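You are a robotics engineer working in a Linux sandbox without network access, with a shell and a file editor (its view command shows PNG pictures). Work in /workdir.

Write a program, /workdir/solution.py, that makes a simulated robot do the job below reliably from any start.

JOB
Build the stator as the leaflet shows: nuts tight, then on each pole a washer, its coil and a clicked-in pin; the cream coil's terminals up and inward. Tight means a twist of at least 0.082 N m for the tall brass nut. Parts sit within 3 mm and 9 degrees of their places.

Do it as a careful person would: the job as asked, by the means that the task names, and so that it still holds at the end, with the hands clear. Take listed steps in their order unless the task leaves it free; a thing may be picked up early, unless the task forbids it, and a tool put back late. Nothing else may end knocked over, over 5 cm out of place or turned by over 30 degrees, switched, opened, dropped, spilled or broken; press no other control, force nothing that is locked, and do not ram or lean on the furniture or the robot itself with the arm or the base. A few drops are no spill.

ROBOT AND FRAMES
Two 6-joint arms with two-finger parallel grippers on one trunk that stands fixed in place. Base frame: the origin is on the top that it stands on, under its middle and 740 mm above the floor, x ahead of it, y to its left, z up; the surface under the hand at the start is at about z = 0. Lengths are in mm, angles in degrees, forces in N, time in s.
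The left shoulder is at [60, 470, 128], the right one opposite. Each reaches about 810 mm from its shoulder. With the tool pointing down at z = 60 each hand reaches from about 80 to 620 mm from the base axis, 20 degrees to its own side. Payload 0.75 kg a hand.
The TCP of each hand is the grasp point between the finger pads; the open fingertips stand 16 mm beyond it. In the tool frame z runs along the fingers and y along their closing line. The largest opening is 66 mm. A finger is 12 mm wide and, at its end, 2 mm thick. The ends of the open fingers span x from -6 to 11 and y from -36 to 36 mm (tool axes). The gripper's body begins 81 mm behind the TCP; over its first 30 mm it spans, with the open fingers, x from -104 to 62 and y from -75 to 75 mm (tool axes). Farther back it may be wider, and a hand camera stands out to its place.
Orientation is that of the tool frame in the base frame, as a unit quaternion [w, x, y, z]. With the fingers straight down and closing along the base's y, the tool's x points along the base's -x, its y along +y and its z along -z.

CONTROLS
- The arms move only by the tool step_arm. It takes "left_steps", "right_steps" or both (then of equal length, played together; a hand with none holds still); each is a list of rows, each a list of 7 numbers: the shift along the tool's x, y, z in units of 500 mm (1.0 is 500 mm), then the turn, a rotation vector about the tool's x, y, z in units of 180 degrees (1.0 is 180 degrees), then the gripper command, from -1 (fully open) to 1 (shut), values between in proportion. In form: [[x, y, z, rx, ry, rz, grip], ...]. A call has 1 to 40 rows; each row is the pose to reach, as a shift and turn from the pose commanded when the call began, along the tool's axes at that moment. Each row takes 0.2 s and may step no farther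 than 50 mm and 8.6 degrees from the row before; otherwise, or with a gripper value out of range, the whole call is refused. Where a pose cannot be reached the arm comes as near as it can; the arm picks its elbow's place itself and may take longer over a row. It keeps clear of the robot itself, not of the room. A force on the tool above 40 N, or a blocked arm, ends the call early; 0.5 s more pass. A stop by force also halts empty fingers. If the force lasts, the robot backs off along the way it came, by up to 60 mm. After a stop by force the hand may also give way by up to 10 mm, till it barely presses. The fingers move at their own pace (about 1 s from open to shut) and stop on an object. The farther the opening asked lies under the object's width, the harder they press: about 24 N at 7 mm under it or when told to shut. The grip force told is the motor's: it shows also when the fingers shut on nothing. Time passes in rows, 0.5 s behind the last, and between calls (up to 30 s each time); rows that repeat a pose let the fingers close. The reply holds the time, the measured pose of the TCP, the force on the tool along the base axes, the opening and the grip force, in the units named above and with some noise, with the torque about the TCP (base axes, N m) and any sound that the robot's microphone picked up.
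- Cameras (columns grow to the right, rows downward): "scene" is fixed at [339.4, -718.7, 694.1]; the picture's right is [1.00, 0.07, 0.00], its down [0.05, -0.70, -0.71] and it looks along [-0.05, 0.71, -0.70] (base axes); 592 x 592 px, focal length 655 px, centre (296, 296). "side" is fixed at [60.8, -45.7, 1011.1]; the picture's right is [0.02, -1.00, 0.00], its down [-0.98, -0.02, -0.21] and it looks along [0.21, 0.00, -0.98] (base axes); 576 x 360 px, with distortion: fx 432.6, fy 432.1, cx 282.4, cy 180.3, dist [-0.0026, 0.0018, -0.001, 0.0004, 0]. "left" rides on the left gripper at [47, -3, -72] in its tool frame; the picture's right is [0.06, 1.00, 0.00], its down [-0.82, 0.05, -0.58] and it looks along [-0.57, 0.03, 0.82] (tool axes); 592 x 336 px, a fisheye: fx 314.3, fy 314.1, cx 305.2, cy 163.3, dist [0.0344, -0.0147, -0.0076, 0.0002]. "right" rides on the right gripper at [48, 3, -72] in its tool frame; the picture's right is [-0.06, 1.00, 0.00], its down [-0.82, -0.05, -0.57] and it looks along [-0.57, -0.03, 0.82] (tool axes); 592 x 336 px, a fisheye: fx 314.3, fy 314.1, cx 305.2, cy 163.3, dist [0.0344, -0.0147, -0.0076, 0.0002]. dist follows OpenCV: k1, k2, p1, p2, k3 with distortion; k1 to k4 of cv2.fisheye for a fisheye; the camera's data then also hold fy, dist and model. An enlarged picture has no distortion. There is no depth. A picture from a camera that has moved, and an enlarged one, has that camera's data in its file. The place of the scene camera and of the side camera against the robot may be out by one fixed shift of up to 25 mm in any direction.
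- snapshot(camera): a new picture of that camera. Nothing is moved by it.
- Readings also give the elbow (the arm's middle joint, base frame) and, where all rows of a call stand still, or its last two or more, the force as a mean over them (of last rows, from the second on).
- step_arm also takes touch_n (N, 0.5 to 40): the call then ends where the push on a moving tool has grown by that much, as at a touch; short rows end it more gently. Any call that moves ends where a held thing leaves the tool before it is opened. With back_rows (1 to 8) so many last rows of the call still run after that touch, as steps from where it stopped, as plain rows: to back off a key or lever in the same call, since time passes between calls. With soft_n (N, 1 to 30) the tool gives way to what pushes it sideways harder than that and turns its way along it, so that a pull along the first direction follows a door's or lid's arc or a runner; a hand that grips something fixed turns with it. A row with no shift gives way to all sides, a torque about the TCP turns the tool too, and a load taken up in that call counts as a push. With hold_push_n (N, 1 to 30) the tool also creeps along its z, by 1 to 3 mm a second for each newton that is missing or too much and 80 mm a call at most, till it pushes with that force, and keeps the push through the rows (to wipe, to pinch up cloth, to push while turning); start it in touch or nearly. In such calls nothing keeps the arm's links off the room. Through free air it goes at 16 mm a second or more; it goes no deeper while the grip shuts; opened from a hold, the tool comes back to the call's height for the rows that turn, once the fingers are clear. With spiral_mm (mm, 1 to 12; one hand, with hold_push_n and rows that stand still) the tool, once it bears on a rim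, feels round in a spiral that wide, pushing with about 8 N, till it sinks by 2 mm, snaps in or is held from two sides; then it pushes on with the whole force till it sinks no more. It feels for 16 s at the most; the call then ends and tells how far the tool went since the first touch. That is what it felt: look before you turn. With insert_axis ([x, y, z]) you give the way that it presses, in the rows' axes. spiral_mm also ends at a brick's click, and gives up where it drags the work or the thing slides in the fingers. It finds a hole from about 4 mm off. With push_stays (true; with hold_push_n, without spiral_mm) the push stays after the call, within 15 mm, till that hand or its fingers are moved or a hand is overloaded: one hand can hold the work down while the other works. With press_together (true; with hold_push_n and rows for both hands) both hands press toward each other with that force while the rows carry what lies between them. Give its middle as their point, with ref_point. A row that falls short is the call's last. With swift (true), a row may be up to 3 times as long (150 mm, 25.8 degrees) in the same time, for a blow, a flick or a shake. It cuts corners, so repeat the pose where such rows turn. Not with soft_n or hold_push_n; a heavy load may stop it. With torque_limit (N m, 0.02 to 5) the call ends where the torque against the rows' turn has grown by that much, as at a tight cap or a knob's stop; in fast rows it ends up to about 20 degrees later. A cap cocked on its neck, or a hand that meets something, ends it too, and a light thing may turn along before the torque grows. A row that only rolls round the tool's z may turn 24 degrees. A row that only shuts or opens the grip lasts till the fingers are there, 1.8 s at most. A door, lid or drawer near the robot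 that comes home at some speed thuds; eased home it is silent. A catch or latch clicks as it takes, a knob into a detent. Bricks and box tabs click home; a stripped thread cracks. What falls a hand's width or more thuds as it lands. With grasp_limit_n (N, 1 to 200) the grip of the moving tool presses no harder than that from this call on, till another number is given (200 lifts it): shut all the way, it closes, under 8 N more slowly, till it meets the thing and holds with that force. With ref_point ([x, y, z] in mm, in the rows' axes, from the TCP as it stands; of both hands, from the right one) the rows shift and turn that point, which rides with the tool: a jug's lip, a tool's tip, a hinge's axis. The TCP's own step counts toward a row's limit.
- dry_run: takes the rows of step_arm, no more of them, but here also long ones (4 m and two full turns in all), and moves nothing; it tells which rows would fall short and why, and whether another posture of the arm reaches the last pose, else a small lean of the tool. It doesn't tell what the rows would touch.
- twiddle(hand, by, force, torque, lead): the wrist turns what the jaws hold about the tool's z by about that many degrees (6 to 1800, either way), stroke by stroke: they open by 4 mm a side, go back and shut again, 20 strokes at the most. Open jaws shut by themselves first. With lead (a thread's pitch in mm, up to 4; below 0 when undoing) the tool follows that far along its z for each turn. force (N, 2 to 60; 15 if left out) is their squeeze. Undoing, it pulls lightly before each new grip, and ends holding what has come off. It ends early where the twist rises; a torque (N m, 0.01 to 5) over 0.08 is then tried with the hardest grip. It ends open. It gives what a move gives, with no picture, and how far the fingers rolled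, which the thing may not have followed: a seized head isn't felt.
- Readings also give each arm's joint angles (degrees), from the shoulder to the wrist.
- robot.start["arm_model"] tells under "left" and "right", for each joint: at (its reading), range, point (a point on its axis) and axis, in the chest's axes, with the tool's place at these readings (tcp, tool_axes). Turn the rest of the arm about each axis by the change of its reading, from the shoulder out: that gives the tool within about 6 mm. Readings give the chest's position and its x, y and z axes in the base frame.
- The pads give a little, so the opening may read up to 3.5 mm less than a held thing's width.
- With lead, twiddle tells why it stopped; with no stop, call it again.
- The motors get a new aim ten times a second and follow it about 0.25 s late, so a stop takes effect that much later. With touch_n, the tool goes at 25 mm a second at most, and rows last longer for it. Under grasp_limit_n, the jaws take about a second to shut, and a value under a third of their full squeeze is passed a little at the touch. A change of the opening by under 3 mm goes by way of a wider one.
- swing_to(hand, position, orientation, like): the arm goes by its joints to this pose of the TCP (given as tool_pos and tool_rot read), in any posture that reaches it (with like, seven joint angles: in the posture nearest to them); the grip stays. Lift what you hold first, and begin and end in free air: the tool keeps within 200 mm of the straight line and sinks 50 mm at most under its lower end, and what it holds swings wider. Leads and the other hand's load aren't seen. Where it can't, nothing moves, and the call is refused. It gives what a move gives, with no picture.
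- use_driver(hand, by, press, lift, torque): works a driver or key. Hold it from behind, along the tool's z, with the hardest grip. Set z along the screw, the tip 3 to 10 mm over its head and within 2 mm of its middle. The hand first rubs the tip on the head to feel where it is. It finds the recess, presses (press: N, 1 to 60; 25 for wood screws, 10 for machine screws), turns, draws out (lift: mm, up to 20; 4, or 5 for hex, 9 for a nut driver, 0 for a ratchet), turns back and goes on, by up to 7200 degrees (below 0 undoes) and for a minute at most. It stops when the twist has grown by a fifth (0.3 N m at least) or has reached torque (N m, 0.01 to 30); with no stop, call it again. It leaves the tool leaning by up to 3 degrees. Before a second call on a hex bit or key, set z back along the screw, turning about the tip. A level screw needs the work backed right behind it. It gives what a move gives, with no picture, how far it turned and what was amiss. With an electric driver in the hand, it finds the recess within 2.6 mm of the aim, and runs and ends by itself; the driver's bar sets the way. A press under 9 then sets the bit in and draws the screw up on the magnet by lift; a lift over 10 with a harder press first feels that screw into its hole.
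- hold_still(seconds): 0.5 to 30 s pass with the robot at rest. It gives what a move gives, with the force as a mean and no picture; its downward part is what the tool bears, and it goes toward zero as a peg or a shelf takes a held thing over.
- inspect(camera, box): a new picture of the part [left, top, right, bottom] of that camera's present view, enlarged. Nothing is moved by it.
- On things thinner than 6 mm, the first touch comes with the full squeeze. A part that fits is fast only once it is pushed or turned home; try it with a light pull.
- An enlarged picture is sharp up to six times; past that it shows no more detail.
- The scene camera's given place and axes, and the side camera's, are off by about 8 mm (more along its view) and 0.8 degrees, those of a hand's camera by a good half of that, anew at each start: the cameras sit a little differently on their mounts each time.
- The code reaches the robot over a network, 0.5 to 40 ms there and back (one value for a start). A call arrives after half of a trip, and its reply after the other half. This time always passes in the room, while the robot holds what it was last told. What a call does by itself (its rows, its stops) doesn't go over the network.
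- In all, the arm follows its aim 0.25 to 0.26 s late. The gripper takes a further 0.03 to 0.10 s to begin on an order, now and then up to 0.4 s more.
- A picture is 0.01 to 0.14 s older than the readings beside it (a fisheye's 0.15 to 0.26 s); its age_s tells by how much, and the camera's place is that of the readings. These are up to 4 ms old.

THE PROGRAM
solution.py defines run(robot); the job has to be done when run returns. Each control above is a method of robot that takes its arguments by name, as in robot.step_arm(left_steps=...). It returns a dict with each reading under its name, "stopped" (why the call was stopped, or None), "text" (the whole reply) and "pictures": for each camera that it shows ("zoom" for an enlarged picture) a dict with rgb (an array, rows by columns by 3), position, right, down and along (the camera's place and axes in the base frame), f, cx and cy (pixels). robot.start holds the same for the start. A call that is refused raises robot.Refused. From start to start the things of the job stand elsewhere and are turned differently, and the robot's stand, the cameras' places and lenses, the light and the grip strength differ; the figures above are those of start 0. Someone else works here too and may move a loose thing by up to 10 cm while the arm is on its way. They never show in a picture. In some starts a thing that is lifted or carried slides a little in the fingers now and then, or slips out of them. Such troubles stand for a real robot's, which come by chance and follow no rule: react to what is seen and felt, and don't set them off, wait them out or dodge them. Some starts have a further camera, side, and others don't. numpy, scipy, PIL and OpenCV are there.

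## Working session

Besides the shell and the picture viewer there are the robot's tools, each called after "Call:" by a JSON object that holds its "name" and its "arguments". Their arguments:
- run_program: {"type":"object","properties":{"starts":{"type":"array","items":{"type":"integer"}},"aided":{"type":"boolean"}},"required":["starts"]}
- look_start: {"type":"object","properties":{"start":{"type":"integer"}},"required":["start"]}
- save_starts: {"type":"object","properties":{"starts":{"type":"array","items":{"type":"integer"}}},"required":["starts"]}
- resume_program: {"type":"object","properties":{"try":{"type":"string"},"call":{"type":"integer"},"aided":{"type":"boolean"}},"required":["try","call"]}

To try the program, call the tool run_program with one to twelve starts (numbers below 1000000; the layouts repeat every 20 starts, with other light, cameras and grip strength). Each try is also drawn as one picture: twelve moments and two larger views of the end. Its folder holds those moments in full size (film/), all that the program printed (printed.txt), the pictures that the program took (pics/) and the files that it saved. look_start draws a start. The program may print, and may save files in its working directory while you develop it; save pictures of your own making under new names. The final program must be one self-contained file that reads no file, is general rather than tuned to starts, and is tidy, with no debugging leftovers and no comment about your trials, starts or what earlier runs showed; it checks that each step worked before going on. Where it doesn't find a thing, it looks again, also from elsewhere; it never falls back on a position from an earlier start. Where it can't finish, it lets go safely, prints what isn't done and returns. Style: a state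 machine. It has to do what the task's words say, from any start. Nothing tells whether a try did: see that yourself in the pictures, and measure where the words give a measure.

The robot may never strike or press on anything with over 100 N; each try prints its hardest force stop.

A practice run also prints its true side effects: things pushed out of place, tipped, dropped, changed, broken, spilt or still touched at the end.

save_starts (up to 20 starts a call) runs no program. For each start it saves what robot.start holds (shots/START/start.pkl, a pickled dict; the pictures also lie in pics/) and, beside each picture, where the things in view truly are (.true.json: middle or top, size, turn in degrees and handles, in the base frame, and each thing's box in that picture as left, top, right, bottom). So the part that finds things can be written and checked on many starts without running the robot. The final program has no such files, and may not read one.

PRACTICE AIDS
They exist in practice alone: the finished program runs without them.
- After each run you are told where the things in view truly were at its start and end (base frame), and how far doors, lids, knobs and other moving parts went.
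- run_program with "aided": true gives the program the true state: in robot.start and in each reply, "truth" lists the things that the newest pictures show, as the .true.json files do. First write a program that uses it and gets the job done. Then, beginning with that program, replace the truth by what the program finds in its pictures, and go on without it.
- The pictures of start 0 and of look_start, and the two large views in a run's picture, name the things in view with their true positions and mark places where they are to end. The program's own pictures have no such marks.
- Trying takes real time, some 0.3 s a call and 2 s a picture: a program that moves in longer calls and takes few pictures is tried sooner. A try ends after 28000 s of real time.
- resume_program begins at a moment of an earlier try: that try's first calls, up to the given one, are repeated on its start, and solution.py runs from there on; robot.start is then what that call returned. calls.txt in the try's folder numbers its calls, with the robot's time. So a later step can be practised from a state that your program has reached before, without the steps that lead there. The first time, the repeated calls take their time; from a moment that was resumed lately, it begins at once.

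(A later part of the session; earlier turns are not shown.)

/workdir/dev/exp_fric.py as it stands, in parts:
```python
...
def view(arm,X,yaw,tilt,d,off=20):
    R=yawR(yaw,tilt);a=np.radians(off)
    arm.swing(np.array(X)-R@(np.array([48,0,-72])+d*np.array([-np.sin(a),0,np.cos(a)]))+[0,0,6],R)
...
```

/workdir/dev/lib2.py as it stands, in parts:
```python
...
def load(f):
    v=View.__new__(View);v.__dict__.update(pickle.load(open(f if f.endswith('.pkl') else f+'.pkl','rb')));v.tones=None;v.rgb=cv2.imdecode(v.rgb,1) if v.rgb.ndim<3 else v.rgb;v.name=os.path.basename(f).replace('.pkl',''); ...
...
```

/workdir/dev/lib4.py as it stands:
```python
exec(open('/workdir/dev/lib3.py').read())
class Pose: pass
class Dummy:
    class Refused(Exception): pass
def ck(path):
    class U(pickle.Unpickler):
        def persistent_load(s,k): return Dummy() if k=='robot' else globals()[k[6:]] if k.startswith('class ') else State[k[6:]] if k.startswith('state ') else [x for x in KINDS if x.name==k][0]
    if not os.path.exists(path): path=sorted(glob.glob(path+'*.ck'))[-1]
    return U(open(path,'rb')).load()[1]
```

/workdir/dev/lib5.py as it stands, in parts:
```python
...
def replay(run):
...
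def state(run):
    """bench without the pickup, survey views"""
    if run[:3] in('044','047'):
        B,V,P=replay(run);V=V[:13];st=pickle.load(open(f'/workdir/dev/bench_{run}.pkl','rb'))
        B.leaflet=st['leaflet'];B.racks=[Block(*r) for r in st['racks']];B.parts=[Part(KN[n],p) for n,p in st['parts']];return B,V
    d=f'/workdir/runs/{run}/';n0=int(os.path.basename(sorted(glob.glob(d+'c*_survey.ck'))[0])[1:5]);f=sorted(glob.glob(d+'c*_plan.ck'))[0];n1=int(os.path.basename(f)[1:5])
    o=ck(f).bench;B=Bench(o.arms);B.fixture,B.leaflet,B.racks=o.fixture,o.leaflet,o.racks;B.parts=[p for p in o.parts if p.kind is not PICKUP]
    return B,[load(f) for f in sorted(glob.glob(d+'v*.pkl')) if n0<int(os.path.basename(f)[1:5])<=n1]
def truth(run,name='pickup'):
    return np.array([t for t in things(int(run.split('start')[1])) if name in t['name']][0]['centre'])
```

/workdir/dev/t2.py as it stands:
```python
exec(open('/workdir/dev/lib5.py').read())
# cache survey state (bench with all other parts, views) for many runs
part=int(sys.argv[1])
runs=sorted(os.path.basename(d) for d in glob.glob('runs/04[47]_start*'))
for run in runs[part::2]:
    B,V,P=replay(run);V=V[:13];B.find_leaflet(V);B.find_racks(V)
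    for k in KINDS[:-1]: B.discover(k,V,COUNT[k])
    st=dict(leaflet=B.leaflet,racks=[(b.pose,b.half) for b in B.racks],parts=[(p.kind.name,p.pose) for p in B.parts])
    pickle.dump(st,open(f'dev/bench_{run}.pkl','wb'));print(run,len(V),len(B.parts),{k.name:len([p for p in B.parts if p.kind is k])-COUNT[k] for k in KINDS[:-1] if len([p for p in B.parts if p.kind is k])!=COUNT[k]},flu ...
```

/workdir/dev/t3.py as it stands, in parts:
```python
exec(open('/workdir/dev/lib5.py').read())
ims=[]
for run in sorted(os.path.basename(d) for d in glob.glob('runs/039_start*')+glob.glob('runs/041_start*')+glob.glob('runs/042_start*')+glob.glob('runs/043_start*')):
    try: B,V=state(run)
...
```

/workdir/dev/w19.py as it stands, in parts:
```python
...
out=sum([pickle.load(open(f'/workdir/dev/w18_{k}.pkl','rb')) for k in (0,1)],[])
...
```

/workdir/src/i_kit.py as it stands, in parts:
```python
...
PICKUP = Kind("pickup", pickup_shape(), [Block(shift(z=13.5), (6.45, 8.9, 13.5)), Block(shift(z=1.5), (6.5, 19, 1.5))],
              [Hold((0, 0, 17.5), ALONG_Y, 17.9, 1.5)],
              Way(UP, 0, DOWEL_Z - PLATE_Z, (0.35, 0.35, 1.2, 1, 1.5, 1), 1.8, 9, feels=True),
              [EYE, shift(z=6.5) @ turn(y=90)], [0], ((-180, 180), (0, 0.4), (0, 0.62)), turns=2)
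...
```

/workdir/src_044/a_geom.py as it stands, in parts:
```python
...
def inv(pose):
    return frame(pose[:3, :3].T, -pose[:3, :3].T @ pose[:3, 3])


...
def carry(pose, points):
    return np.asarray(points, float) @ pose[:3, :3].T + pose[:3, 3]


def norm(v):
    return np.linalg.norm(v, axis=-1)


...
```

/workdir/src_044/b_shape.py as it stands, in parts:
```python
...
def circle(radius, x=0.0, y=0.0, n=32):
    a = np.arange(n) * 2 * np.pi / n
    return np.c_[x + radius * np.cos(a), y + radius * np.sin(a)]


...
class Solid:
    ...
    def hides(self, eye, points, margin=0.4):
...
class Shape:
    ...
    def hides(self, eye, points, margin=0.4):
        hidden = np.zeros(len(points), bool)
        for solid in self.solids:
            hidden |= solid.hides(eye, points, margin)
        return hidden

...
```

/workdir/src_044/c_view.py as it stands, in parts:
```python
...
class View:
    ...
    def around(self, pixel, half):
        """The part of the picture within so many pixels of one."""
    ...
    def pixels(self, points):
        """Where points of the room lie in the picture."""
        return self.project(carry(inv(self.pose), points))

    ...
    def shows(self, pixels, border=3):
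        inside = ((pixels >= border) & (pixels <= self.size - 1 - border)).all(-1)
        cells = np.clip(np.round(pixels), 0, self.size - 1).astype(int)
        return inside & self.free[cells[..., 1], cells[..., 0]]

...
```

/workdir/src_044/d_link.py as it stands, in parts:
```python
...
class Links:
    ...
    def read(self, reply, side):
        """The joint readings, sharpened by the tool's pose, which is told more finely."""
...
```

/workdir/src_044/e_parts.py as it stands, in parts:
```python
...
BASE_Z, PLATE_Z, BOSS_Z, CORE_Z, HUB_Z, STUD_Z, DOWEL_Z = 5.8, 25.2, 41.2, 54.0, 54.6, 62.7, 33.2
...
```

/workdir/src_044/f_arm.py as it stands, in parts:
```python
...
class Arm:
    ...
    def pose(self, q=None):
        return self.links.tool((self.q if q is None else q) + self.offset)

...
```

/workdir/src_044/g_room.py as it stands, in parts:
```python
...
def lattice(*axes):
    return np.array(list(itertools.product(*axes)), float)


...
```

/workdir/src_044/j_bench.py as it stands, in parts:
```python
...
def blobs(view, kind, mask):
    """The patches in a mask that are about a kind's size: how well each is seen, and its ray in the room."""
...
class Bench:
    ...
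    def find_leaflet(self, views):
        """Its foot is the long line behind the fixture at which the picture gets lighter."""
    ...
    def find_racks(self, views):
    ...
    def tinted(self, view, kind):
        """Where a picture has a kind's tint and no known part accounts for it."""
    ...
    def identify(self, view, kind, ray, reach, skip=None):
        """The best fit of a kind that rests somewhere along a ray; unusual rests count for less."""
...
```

View /workdir/dev/m.jpg

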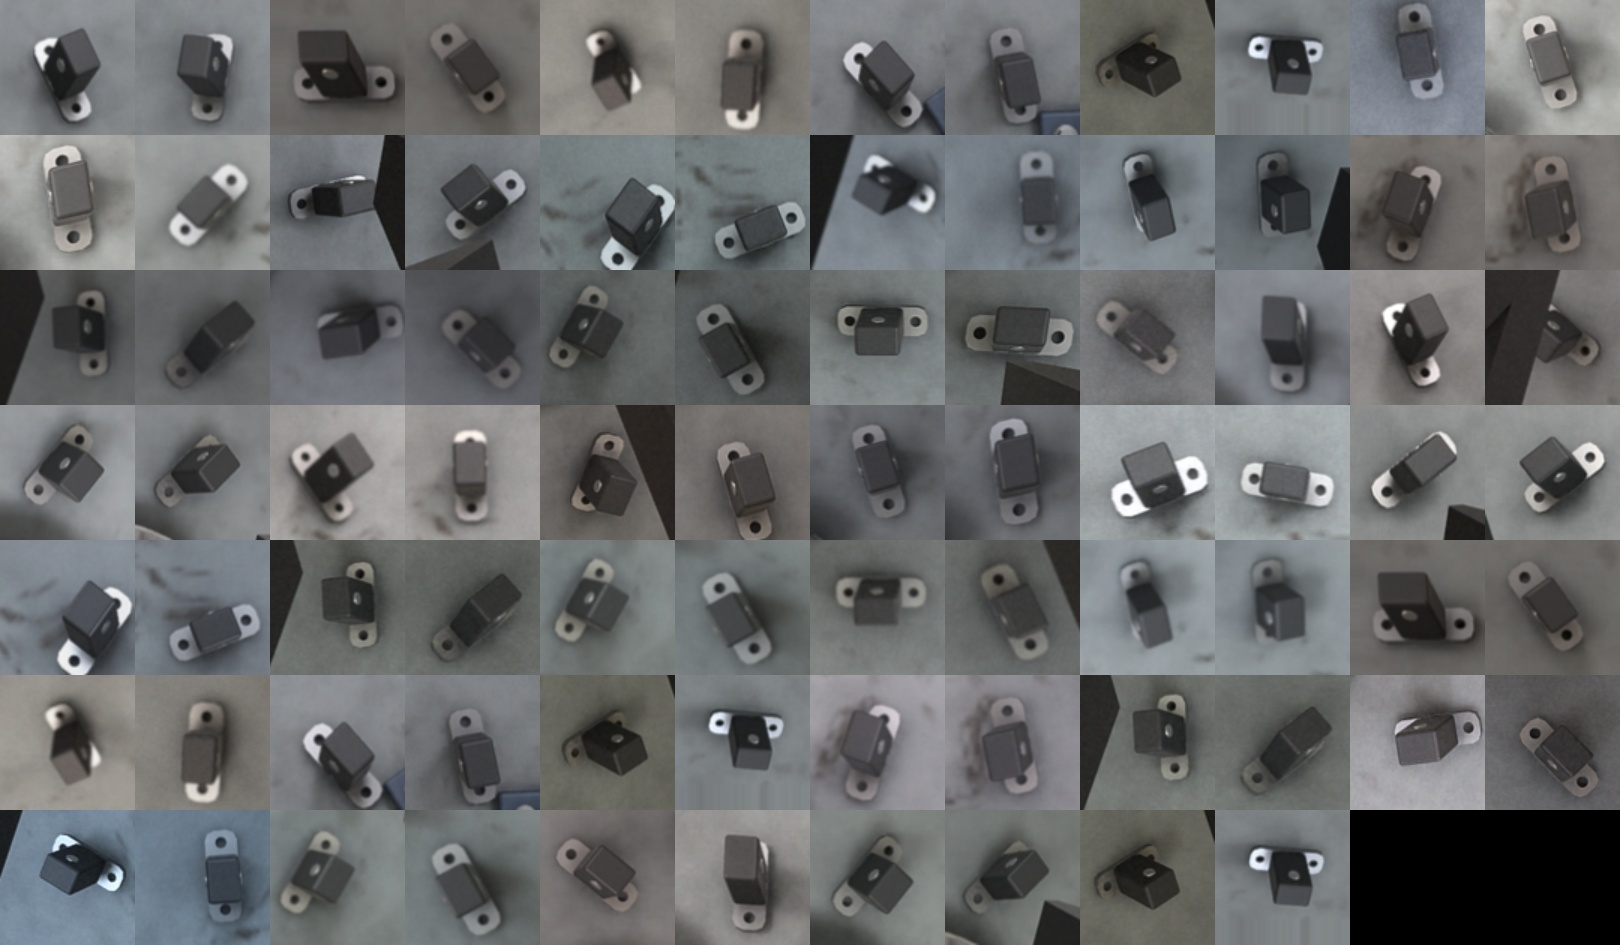

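```bash
cd /workdir; cat > dev/t4.py <<'E'
exec(open('/workdir/dev/lib5.py').read())
runs=['047_start79','047_start90']+sorted(os.path.basename(d) for d in glob.glob('runs/039_start*')+glob.glob('runs/041_start*')+glob.glob('runs/042_start*')+glob.glob('runs/043_start*'))
opts=[(0.62,0),(0.75,6),(0.8,6),(0.8,8),(0.85,8),(0.85,10),(0.9,10)]
print(opts)
for run in runs:
    if run[:3]=='047': B,V,P=replay(run);V=V[:13];B.find_leaflet(V)
    else: B,V=state(run)
    T=truth(run);out=[]
    for th,op in opts:
        PICKUP.tint=((-180,180),(0,.4),(0,th));pt=[]
        for v in V:
            m=B.tinted(v,PICKUP);sc=v.f[0]/v.pose[2,3]
            if op: m=cv2.morphologyEx(m,cv2.MORPH_OPEN,cv2.getStructuringElement(cv2.MORPH_ELLIPSE,(int(op*sc)//2*2+1,)*2))
            pt+=[(w,ray,v) for w,ray in blobs(v,PICKUP,m)]
        pt.sort(key=lambda p:-p[0]);r=[j for j,(w,ray,v) in enumerate(pt) if norm(np.cross(T-v.pose[:3,3],ray))<11]
        out.append('%s/%d'%(','.join(map(str,r[:3])),len(pt)))
    print(run[1:3],run[9:],' | '.join(out),flush=True)
E
time python dev/t4.py; cat dev/o1.txt dev/o2.txt
```

```text
[(0.62, 0), (0.75, 6), (0.8, 6), (0.8, 8), (0.85, 8), (0.85, 10), (0.9, 10)]
47 79 40,88/103 | 1,50/111 | 2,64/148 | 1,51/94 | 2,67/123 | 2,59/94 | /122
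47 90 34,39/107 | 39,43/129 | 48,56/145 | 41,49/105 | 51,59/129 | 47,53/103 | 59,64/129
39 30 18,22/73 | 27,32/87 | 36,49/116 | 27,34/77 | 36,48/99 | 34,46/72 | 39,53/91
39 32 1,19,29/81 | 1,22,34/109 | 1,30,47/132 | 1,23,38/89 | 1,38,65/116 | 1,28,52/91 | 1,44,71/129
39 34 11,26/74 | 1,35/102 | 3,50/134 | 2,38/81 | 5,52/113 | 3,44/79 | 4,63,75/107
39 35 2,6/100 | 7,12/113 | 6,14/143 | 6,13/97 | 6,15/116 | 8,14/93 | 7/115
39 36 1,2,39/87 | 1,2,62/109 | 1,2,72/134 | 1,2,65/95 | 1,2,79/113 | 1,2,66/85 | 2,3,95/120
39 37 3/71 | 2/78 | 2/103 | 1/71 | 3/80 | 3/62 | 5/90
39 38 37,67/91 | 0,2/111 | 1,2/133 | 1,3/81 | 1,4/101 | 1,3/79 | 1,4/104
39 39 0/75 | 1/97 | 1/129 | 1/76 | 1/121 | 1/78 | 2/115
39 40 13,18/83 | 29,37/106 | 40,47/133 | 31,38/89 | 41,50/121 | 39,47/95 | 44,56/120
39 42 /116 | /131 | /173 | /105 | /129 | /107 | /132
39 45 9,10/101 | 11,35/106 | 15,51/134 | 12,36/93 | 17,49/122 | 11,37/82 | 19/117
39 48 6,22,25/81 | 8,28,36/103 | 11,39,45/121 | 11,34,44/78 | 10,42,55/102 | 10,38,45/67 | 11,65,75/108
41 41 4,16,17/83 | 4,8,25/96 | 5,11,32/111 | 3,6,23/81 | 5,12,37/103 | 7,12,32/76 | 11,16,41/104
41 43 17,21/80 | 24,27/87 | 25,39/110 | 24,31/72 | 34,44/93 | 30,34/65 | 50,55/97
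41 44 9,15/82 | 5,17/84 | 5,19/110 | 4,22/76 | 5,18/86 | 4,21/67 | 7,32/94
41 46 0,21/76 | 0,29/101 | 0,36/110 | 0,29/83 | 2,41/107 | 0,37/79 | 0,48/100
41 47 14,37/109 | 3,31/128 | 3,39/148 | 4,28/104 | 5,38/123 | 4,31/97 | 7,44/128
41 49 22/80 | 5,28/91 | 7,36/127 | 6,27/72 | 8,39/105 | 10,32/64 | 7,39/105
41 50 25/71 | 33/93 | 38,67/113 | 35,61/77 | 41,66/94 | 40,65/73 | 51,85/100
41 51 9,10,16/82 | 14,15,27/95 | 20,22,34/113 | 16,17,28/80 | 24,25,37/93 | 22,23,37/70 | 28,29,44/89
41 53 25,31/89 | 6,55/102 | 6,68/135 | 5,53/93 | 6,77/121 | 4,64/86 | 6,81/119
41 57 10,50/87 | 3,16,71/102 | 6,22,85/114 | 5,17,63/82 | 8,22,79/92 | 6,18,67/70 | 31,103/110
41 58 21,25,33/91 | 0,4,38/108 | 0,6,50/120 | 0,4,40/82 | 0,6,51/104 | 1,6,43/79 | 1,7,60/101
41 59 19/86 | 0,12/109 | 0,16/136 | 0,13/76 | 0,14/109 | 0,14/77 | 0,21/108
42 20 17,37/70 | 21,44/89 | 26,66/122 | 21,46/74 | 31,74/101 | 25,55/77 | 33,83/101
42 22 /93 | /118 | /148 | /95 | /113 | /83 | /115
42 23 17,21/69 | 26,31/81 | 33,40/99 | 26,34/67 | 37,45/87 | 34,40/67 | 43,50/83
42 26 18,21/77 | 0,26/101 | 0,38/121 | 0,26/74 | 0,35/101 | 0,30/75 | 2,51/114
42 27 10,52/107 | 24,56/120 | 33,80/147 | 29,68/114 | 36,86/120 | 31,72/95 | 46,92/124
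42 28 21,22/94 | 26,33/113 | 40,45/134 | 31,41/91 | 41,50/129 | 38,44/89 | 53,64/127
42 32 2,18,30/81 | 1,23,35/107 | 1,28,47/130 | 1,21,36/86 | 2,37,58/103 | 1,30,48/86 | 1,42,71/127
42 34 6,24/69 | 2,29/86 | 3,46/124 | 2,30/65 | 3,47/99 | 2,36/67 | 4,57,67/88
42 35 3/97 | 7,11/115 | 6,14/142 | 6,14/99 | 7/120 | 7/91 | 9/116
42 36 1,2,37/88 | 1,3,54/107 | 1,2,69/129 | 1,2,56/91 | 1,2,77/114 | 1,2,64/86 | 1,3,86/113
43 21 4,16,18/72 | 1,7,23/94 | 4,12,32/115 | 3,8,22/76 | 2,9,36/100 | 3,8,26/74 | 6,15,39/97
43 23 18,22/73 | 26,31/84 | 33,41/101 | 26,33/70 | 40,48/91 | 33,41/71 | 43,50/95
43 24 13,14/80 | 5,22/89 | 8,25/99 | 5,22/73 | 8,30/83 | 6,24/67 | 10,36/98
43 25 0,27/93 | 1,39/99 | 52/133 | 43/84 | 56/109 | 46/80 | 70/115
43 26 19,21/77 | 0,28/100 | 0,40/125 | 0,28/75 | 0,38/107 | 0,30/72 | 2,50/113
43 29 23,72/80 | 5,31/97 | 10,40/123 | 5,31/76 | 7,39/106 | 8,34/73 | 10,43/100
43 31 23,32/84 | 36,38/101 | 45,49/134 | 31,38/78 | 42,48/114 | 37,41/77 | 52,61/116
43 36 1,2,34/91 | 1,2,55/105 | 1,2,66/124 | 1,2,58/90 | 1,2,76/110 | 1,2,64/79 | 1,4,93/114
044_start60 12 18 {}
044_start62 12 18 {}
044_start64 13 17 {'pin': -1}
044_start61 13 17 {'pin': -1}
044_start63 12 18 {}
real	1m45.983s
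user	1m6.148s
sys	0m0.850s
```

```bash
cd /workdir; pkill -f dev/t2.py; python - <<'E'
import re
s=open('/workdir/dev/lib5.py').read()
s=s.replace("B,V,P=replay(run);V=V[:13];st=pickle","B,V,P=replay(run);V=V[:13]\n        if not os.path.exists(f'/workdir/dev/bench_{run}.pkl'): B.find_leaflet(V);B.find_racks(V);return B,V\n        st=pickle")
open('/workdir/dev/lib5.py','w').write(s)
E
cat > dev/feat.py <<'E'
BODY=np.vstack([lattice((-4,0,4),(-6,-2,2,6),[27]),lattice((-6.45,6.45),(-6,6),(8,13,18,23)),lattice((-4,4),(-8.95,8.95),(8,13,18,23))])
FOOT=np.vstack([np.pad(circle(3.7,0,y,12),((0,0),(0,1)),constant_values=3) for y in(-14,14)])
HOLE=np.array([[0,14,3.],[0,-14,3]])
def light_at(view,pose,points):
    points=points[~PICKUP.shape.hides(carry(inv(pose),view.pose[:3,3]),points)]
    px=view.pixels(carry(pose,points));c,r=np.round(px[view.shows(px)]).astype(int).T
    return view.rgb[r,c].astype(float)
def feats(view,pose):
    b,f,h=[light_at(view,pose,p) for p in(BODY,FOOT,HOLE)]
    mid=carry(pose,PICKUP.middle);px=view.pixels(np.pad(circle(32,*mid[:2]),((0,0),(0,1))));c,r=np.round(px[view.shows(px)]).astype(int).T;t=view.rgb[r,c].astype(float)
    if not(len(b) and len(t)): return np.full(5,np.nan)
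    B=b.max(1);T=np.median(t.max(1));F=np.median(f.max(1)) if len(f)>3 else np.nan
    return np.array([np.median(B)/T,np.percentile(B,85)/T,F/np.percentile(B,85),np.min(h.max(1))/F if len(h) else np.nan,np.percentile(f.max(1),25)/np.median(B) if len(f)>3 else np.nan])
E
cat > dev/t5.py <<'E'
exec(open('/workdir/dev/lib5.py').read());exec(open('/workdir/dev/feat.py').read())
runs=sorted(os.path.basename(d) for p in('039','041','043','047') for d in glob.glob(f'runs/{p}_start*'))
FULL=['047_start79','047_start90','039_start34','039_start42','041_start43','041_start47','041_start51','043_start25']
PICKUP.tint=((-180,180),(0,.4),(0,.78));R=[]
for run in runs[int(sys.argv[1])::2]:
    B,V=state(run);T=truth(run);pt=[];t0=time.time()
    for v in V:
        m=B.tinted(v,PICKUP);sc=v.f[0]/v.pose[2,3]
        m=cv2.morphologyEx(m,cv2.MORPH_OPEN,cv2.getStructuringElement(cv2.MORPH_ELLIPSE,(int(6*sc)//2*2+1,)*2))
        pt+=[(w,ray,v) for w,ray in blobs(v,PICKUP,m)]
    pt.sort(key=lambda p:-p[0])
    for j,(w,ray,v) in enumerate(pt):
        d=norm(np.cross(T-v.pose[:3,3],ray))
        if d<20 or run in FULL:
            near=v.around(v.pixels(v.pose[:3,3]+ray),v.f[0]/(v.pose[2,3]-CORE_Z)*(1.6*PICKUP.size+12))
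            fit=B.identify(near,PICKUP,ray,0.45*PICKUP.size+2);true=norm(carry(fit.pose,PICKUP.middle)-T)<12
            R.append((run,v.no,j,d,true,fit.quality,fit.pose[2,2],feats(v,fit.pose)))
    print(run,'%.0fs'%(time.time()-t0),' '.join('%d:%.0f:%.2f%s'%(r[2],r[3],r[5],'' if r[4] else 'x') for r in R if r[0]==run and r[3]<20),flush=True)
    pickle.dump(R,open(f'dev/R{sys.argv[1]}.pkl','wb'))
E
time (python dev/t5.py 0 > dev/o1.txt 2>&1 & python dev/t5.py 1 > dev/o2.txt 2>&1; wait); cat dev/o1.txt dev/o2.txt
```

```text
039_start30 1s 31:3:0.82 41:3:0.83
039_start34 34s 2:5:0.44 42:4:0.64
039_start36 1s 1:1:0.93 2:4:0.75 67:4:0.90 68:1:0.81 108:19:0.51
039_start38 1s 0:5:0.80 2:5:0.86
039_start40 1s 37:3:0.83 45:3:0.79
039_start45 1s 1:12:0.81 14:10:0.84 43:10:0.70
041_start41 1s 4:4:0.88 8:6:0.83 29:4:0.84 30:11:0.87 94:20:0.41
041_start44 1s 5:7:0.82 17:8:0.69
041_start47 39s 3:3:0.89 36:4:0.87
041_start50 1s 35:3:0.77 67:8:0.62
041_start53 1s 5:2:0.78 68:4:0.88
041_start58 1s 0:6:0.81 4:6:0.84 46:7:0.60
043_start21 1s 3:4:0.89 10:5:0.84 29:5:0.77 30:7:0.83
043_start24 1s 5:7:0.92 24:6:0.82
043_start26 1s 0:5:0.90 30:6:0.74
043_start31 1s 40:1:0.86 48:1:0.84
Traceback (most recent call last):
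  File "/workdir/dev/t5.py", line 6, in <module>
    B,V=state(run);T=truth(run);pt=[];t0=time.time()
        ~~~~~^^^^^
  File "<string>", line 32, in state
  File "<string>", line 12, in replay
  File "<string>", line 4, in arms_of
TypeError: 'list' object is not callable
039_start32 1s 1:2:0.77 25:2:0.84 40:2:0.88
039_start35 1s 6:6:0.74 13:8:0.88
039_start37 1s 2:7:0.79
039_start39 1s 1:6:0.83
039_start42 44s 0:16:0.85x 26:16:0.71x 33:15:0.82
039_start48 1s 9:3:0.86 37:2:0.80 42:4:0.81 48:4:0.78
041_start43 30s 23:8:0.80 30:5:0.69
041_start46 1s 0:4:0.92 32:7:0.76
041_start49 1s 5:2:0.84 32:4:0.66
041_start51 31s 20:3:0.83 21:1:0.83 30:3:0.88 38:1:0.84
041_start57 1s 5:7:0.90 21:8:0.87 76:5:0.83
041_start59 1s 0:8:0.88 14:7:0.80
043_start23 1s 29:8:0.80 38:4:0.75
043_start25 30s 1:11:0.86 46:8:0.75
043_start29 1s 6:3:0.89 33:5:0.81
043_start36 1s 1:1:0.92 2:3:0.42 64:4:0.90 66:2:0.81 82:18:0.48
Traceback (most recent call last):
  File "/workdir/dev/t5.py", line 6, in <module>
    B,V=state(run);T=truth(run);pt=[];t0=time.time()
        ~~~~~^^^^^
  File "<string>", line 32, in state
  File "<string>", line 12, in replay
  File "<string>", line 4, in arms_of
TypeError: 'list' object is not callable
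real	2m26.979s
user	3m50.473s
sys	0m0.468s
```

```bash
cd /workdir; cp dev/R0.pkl dev/Ra.pkl; cp dev/R1.pkl dev/Rb.pkl; sed -i "s/for p in('039','041','043','047')/for p in('047',)/; s/;R=\[\]/;RR=[]/; s/R.append/RR.append/; s/for r in R if/for r in RR if/; s/pickle.dump(R,/pickle.dump(RR,/" dev/t5.py; time (python dev/t5.py 0 > dev/o1.txt 2>&1 & python dev/t5.py 1 > dev/o2.txt 2>&1; wait); cat dev/o1.txt dev/o2.txt; python - <<'E'
import pickle,numpy as np
np.set_printoptions(precision=2,suppress=True,linewidth=200)
R=sum([pickle.load(open(f'/workdir/dev/R{k}.pkl','rb')) for k in '01ab'],[])
T=[r for r in R if r[3]<20 and r[5]>0.62];F=[r for r in R if r[3]>30]
A=np.array([np.r_[r[5],r[7]] for r in T]);print(len(T),len(F));print(np.nanpercentile(A,[0,2,5,10,50,90,95,98,100],axis=0),np.isnan(A).sum(0))
for r in sorted(F,key=lambda r:-r[5])[:45]: print(r[0],r[1],'%.2f %.1f'%(r[5],r[6]),r[7])
E
```

```text
047_start72 1s 1:3:0.76 43:3:0.83 59:3:0.83
047_start74 1s 3:5:0.74 47:4:0.71
047_start76 1s 1:2:0.88 8:3:0.84 79:3:0.79
047_start78 0s 1:6:0.79 39:3:0.84
047_start80 0s 49:1:0.86 86:5:0.66
047_start84 1s 8:9:0.81 37:7:0.79 38:14:0.69
047_start73 0s 7:1:0.77 70:2:0.89
047_start75 0s 14:8:0.87
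047_start77 0s 6:7:0.90 22:7:0.85
047_start79 31s 1:9:0.90 57:9:0.69
047_start81 1s 9:7:0.82 19:9:0.74 23:6:0.85 38:14:0.80 105:16:0.85
047_start90 31s 43:3:0.76 49:5:0.63
104 1001
[[0.63 0.19 0.45 1.19 0.07 0.92]
 [0.66 0.31 0.47 1.34 0.09 1.13]
 [0.69 0.35 0.49 1.43 0.1  1.42]
 [0.72 0.38 0.51 1.46 0.12 1.47]
 [0.83 0.51 0.6  1.73 0.27 1.76]
 [0.89 0.58 0.7  2.19 0.46 2.46]
 [0.9  0.59 0.72 2.47 0.53 3.3 ]
 [0.92 0.6  0.83 2.66 0.6  3.68]
 [0.93 0.64 0.95 2.68 0.63 4.71]] [0 0 0 0 0 0]
039_start34 37 0.95 1.0 [1.77 1.82 0.83 1.08 0.66]
041_start47 40 0.93 1.0 [1.18 1.31 0.83 0.99 0.85]
039_start42 39 0.92 1.0 [1.22 1.28 0.93 0.99 0.91]
041_start47 51 0.89 1.0 [1.12 1.25 0.73 1.06 0.65]
041_start47 51 0.85 1.0 [1.73 1.74 0.62 0.93 0.51]
039_start34 44 0.82 1.0 [1.34 1.45 1.07 1.03 0.71]
039_start34 52 0.82 1.0 [1.23 1.28 0.63 1.09 0.55]
041_start43 31 0.81 0.0 [1.46 1.48  nan  nan  nan]
041_start43 37 0.81 1.0 [1.8  2.04 0.66 0.8  0.62]
041_start51 29 0.81 1.0 [1.23 1.37 0.64 1.04 0.6 ]
041_start43 31 0.80 0.0 [1.3  1.39  nan  nan  nan]
041_start51 31 0.79 -0.0 [1.42 1.5   nan  nan  nan]
039_start34 37 0.79 1.0 [0.67 1.34 0.44 1.01 0.78]
041_start51 39 0.78 1.0 [0.68 0.94 1.05 1.07 1.32]
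041_start51 51 0.78 1.0 [0.7  1.36 0.53 0.98 0.88]
047_start90 57 0.77 -0.0 [1.33 1.41 0.86 1.05 0.72]
041_start43 31 0.76 -0.0 [1.42 1.47  nan  nan  nan]
039_start42 42 0.76 1.0 [1.05 1.22 0.9  1.   1.03]
043_start25 36 0.75 1.0 [1.01 1.07 0.89 0.92 0.92]
041_start43 45 0.75 -0.0 [1.32 1.41 0.79 0.93 0.59]
043_start25 40 0.74 1.0 [0.74 1.1  0.42 1.07 0.51]
041_start47 58 0.74 1.0 [1.16 1.26 0.94 0.95 0.97]
039_start34 31 0.73 1.0 [1.31 1.35 0.96 0.97 0.93]
041_start47 58 0.73 1.0 [1.1  1.13 0.92 1.   0.89]
041_start51 53 0.73 0.0 [1.06 1.18 0.62  nan 0.65]
039_start34 50 0.73 1.0 [0.68 1.28 0.54 1.   0.83]
041_start51 31 0.73 1.0 [1.39 1.46 0.9  0.98 0.89]
039_start42 37 0.73 1.0 [1.89 1.99 0.91 1.03 0.89]
043_start25 32 0.72 1.0 [1.02 1.09 0.66 0.79 0.47]
039_start42 37 0.71 1.0 [1.13 1.18 0.92 0.96 0.93]
043_start25 40 0.71 1.0 [0.96 1.22 0.94 1.03 1.16]
043_start25 47 0.70 1.0 [1.11 1.43 0.81 0.95 0.93]
047_start79 58 0.70 1.0 [0.73 1.18 0.78 1.28 0.79]
047_start90 45 0.70 1.0 [0.75 1.25 0.56 0.98 0.57]
039_start42 44 0.70 -0.0 [1.34 1.44 0.91 0.98 0.96]
041_start47 56 0.70 1.0 [1.13 1.17 0.83 1.   0.78]
039_start42 46 0.69 0.1 [1.27 1.35 1.02 0.79 0.88]
047_start90 50 0.69 -0.0 [1.07 1.1  0.72 0.99 0.72]
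041_start43 51 0.68 -0.0 [1.04 1.16  nan  nan  nan]
043_start25 40 0.68 0.0 [0.71 1.03 0.69 0.84 0.88]
047_start90 59 0.68 0.0 [1.32 1.39 0.82  nan 0.82]
047_start90 64 0.68 -0.0 [1.02 1.12  nan  nan  nan]
039_start42 39 0.68 1.0 [1.17 1.19 0.9  1.04 0.91]
041_start51 45 0.68 -0.0 [1.63 1.69 0.79 0.96 0.73]
039_start34 31 0.68 1.0 [1.27 1.36 0.9  0.99 0.92]
real	1m29.249s
user	2m4.521s
sys	0m1.129s
```

```bash
cd /workdir; python - <<'E'
import pickle,numpy as np
np.set_printoptions(precision=2,suppress=True,linewidth=200)
R=sum([pickle.load(open(f'/workdir/dev/R{k}.pkl','rb')) for k in '01ab'],[])
T=[r for r in R if r[3]<20 and r[5]>0.55];F=[r for r in R if r[3]>30]
ok=lambda f:f[1]<0.85 and not f[2]<1.2
print('true failing');[print(r[0],r[1],r[3].round(),'%.2f %.1f'%(r[5],r[6]),r[7]) for r in T if not ok(r[7]) or r[7][3]>.55]
P=[r for r in F if ok(r[7])];print(len(P),len(F))
for r in sorted(P,key=lambda r:-r[5])[:25]: print(r[0],r[1],'%.2f %.1f'%(r[5],r[6]),r[7])
E
```

```text
true failing
047_start77 64 7.0 0.85 1.0 [0.44 0.49 1.69 0.58 1.77]
039_start40 43 3.0 0.79 1.0 [0.43 0.68 1.19 0.28 1.03]
043_start31 37 1.0 0.84 1.0 [0.41 0.49 1.62 0.63 1.75]
039_start39 52 6.0 0.83 1.0 [0.57 0.95 1.5  0.24 2.34]
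039_start42 54 16.0 0.71 1.0 [0.45 0.48 1.81 0.6  1.82]
041_start43 49 5.0 0.69 1.0 [0.49 0.54 1.45 0.56 1.42]
041_start51 37 1.0 0.84 1.0 [0.4  0.49 1.67 0.62 1.78]
041_start59 51 7.0 0.80 1.0 [0.64 0.85 1.74 0.28 2.3 ]
31 1001
039_start42 37 0.62 1.0 [0.4  0.47 1.91 1.02 2.08]
043_start25 38 0.61 1.0 [0.53 0.59 1.28 0.6  1.37]
047_start79 65 0.57 0.0 [0.22 0.3  2.5  0.8  2.51]
043_start25 36 0.56 1.0 [0.51 0.61 1.28 1.1  1.46]
039_start42 44 0.56 0.0 [0.55 0.59  nan  nan  nan]
041_start51 47 0.55 1.0 [0.61 0.82  nan  nan  nan]
041_start47 32 0.54 1.0 [0.53 0.67 1.23 0.56 1.44]
039_start42 31 0.53 1.0 [0.49 0.65 1.53 0.41 0.82]
041_start47 56 0.51 1.0 [0.55 0.7  1.25 1.11 1.39]
041_start51 43 0.50 -0.0 [0.74 0.76 1.65 0.57 1.04]
041_start47 34 0.49 1.0 [0.54 0.68 1.45 0.98 1.69]
041_start47 38 0.49 1.0 [0.44 0.55 1.56 0.23 1.73]
039_start34 56 0.44 1.0 [0.54 0.81 1.27 1.85 1.73]
041_start43 37 0.42 1.0 [0.16 0.23 1.3  0.72 1.67]
041_start47 56 0.41 1.0 [0.54 0.72 1.36 0.66 1.7 ]
047_start79 42 0.40 1.0 [0.41 0.49 1.84 1.08 1.89]
041_start43 37 0.39 1.0 [0.46 0.56 1.21 0.96 1.15]
041_start47 51 0.37 0.0 [0.36 0.65 1.34 0.69 1.86]
047_start90 38 0.37 1.0 [0.49 0.73 1.23 1.01 1.76]
043_start25 49 0.36 0.0 [0.42 0.5   nan  nan  nan]
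047_start79 49 0.36 1.0 [0.4  0.5  1.65 0.9  1.95]
041_start51 51 0.35 1.0 [0.29 0.46 1.76 0.98 2.55]
041_start47 56 0.34 -0.0 [0.52 0.6   nan  nan  nan]
043_start25 42 0.34 0.0 [0.83 0.84  nan  nan  nan]
041_start43 43 0.32 -0.0 [0.17 0.2   nan  nan  nan]
```

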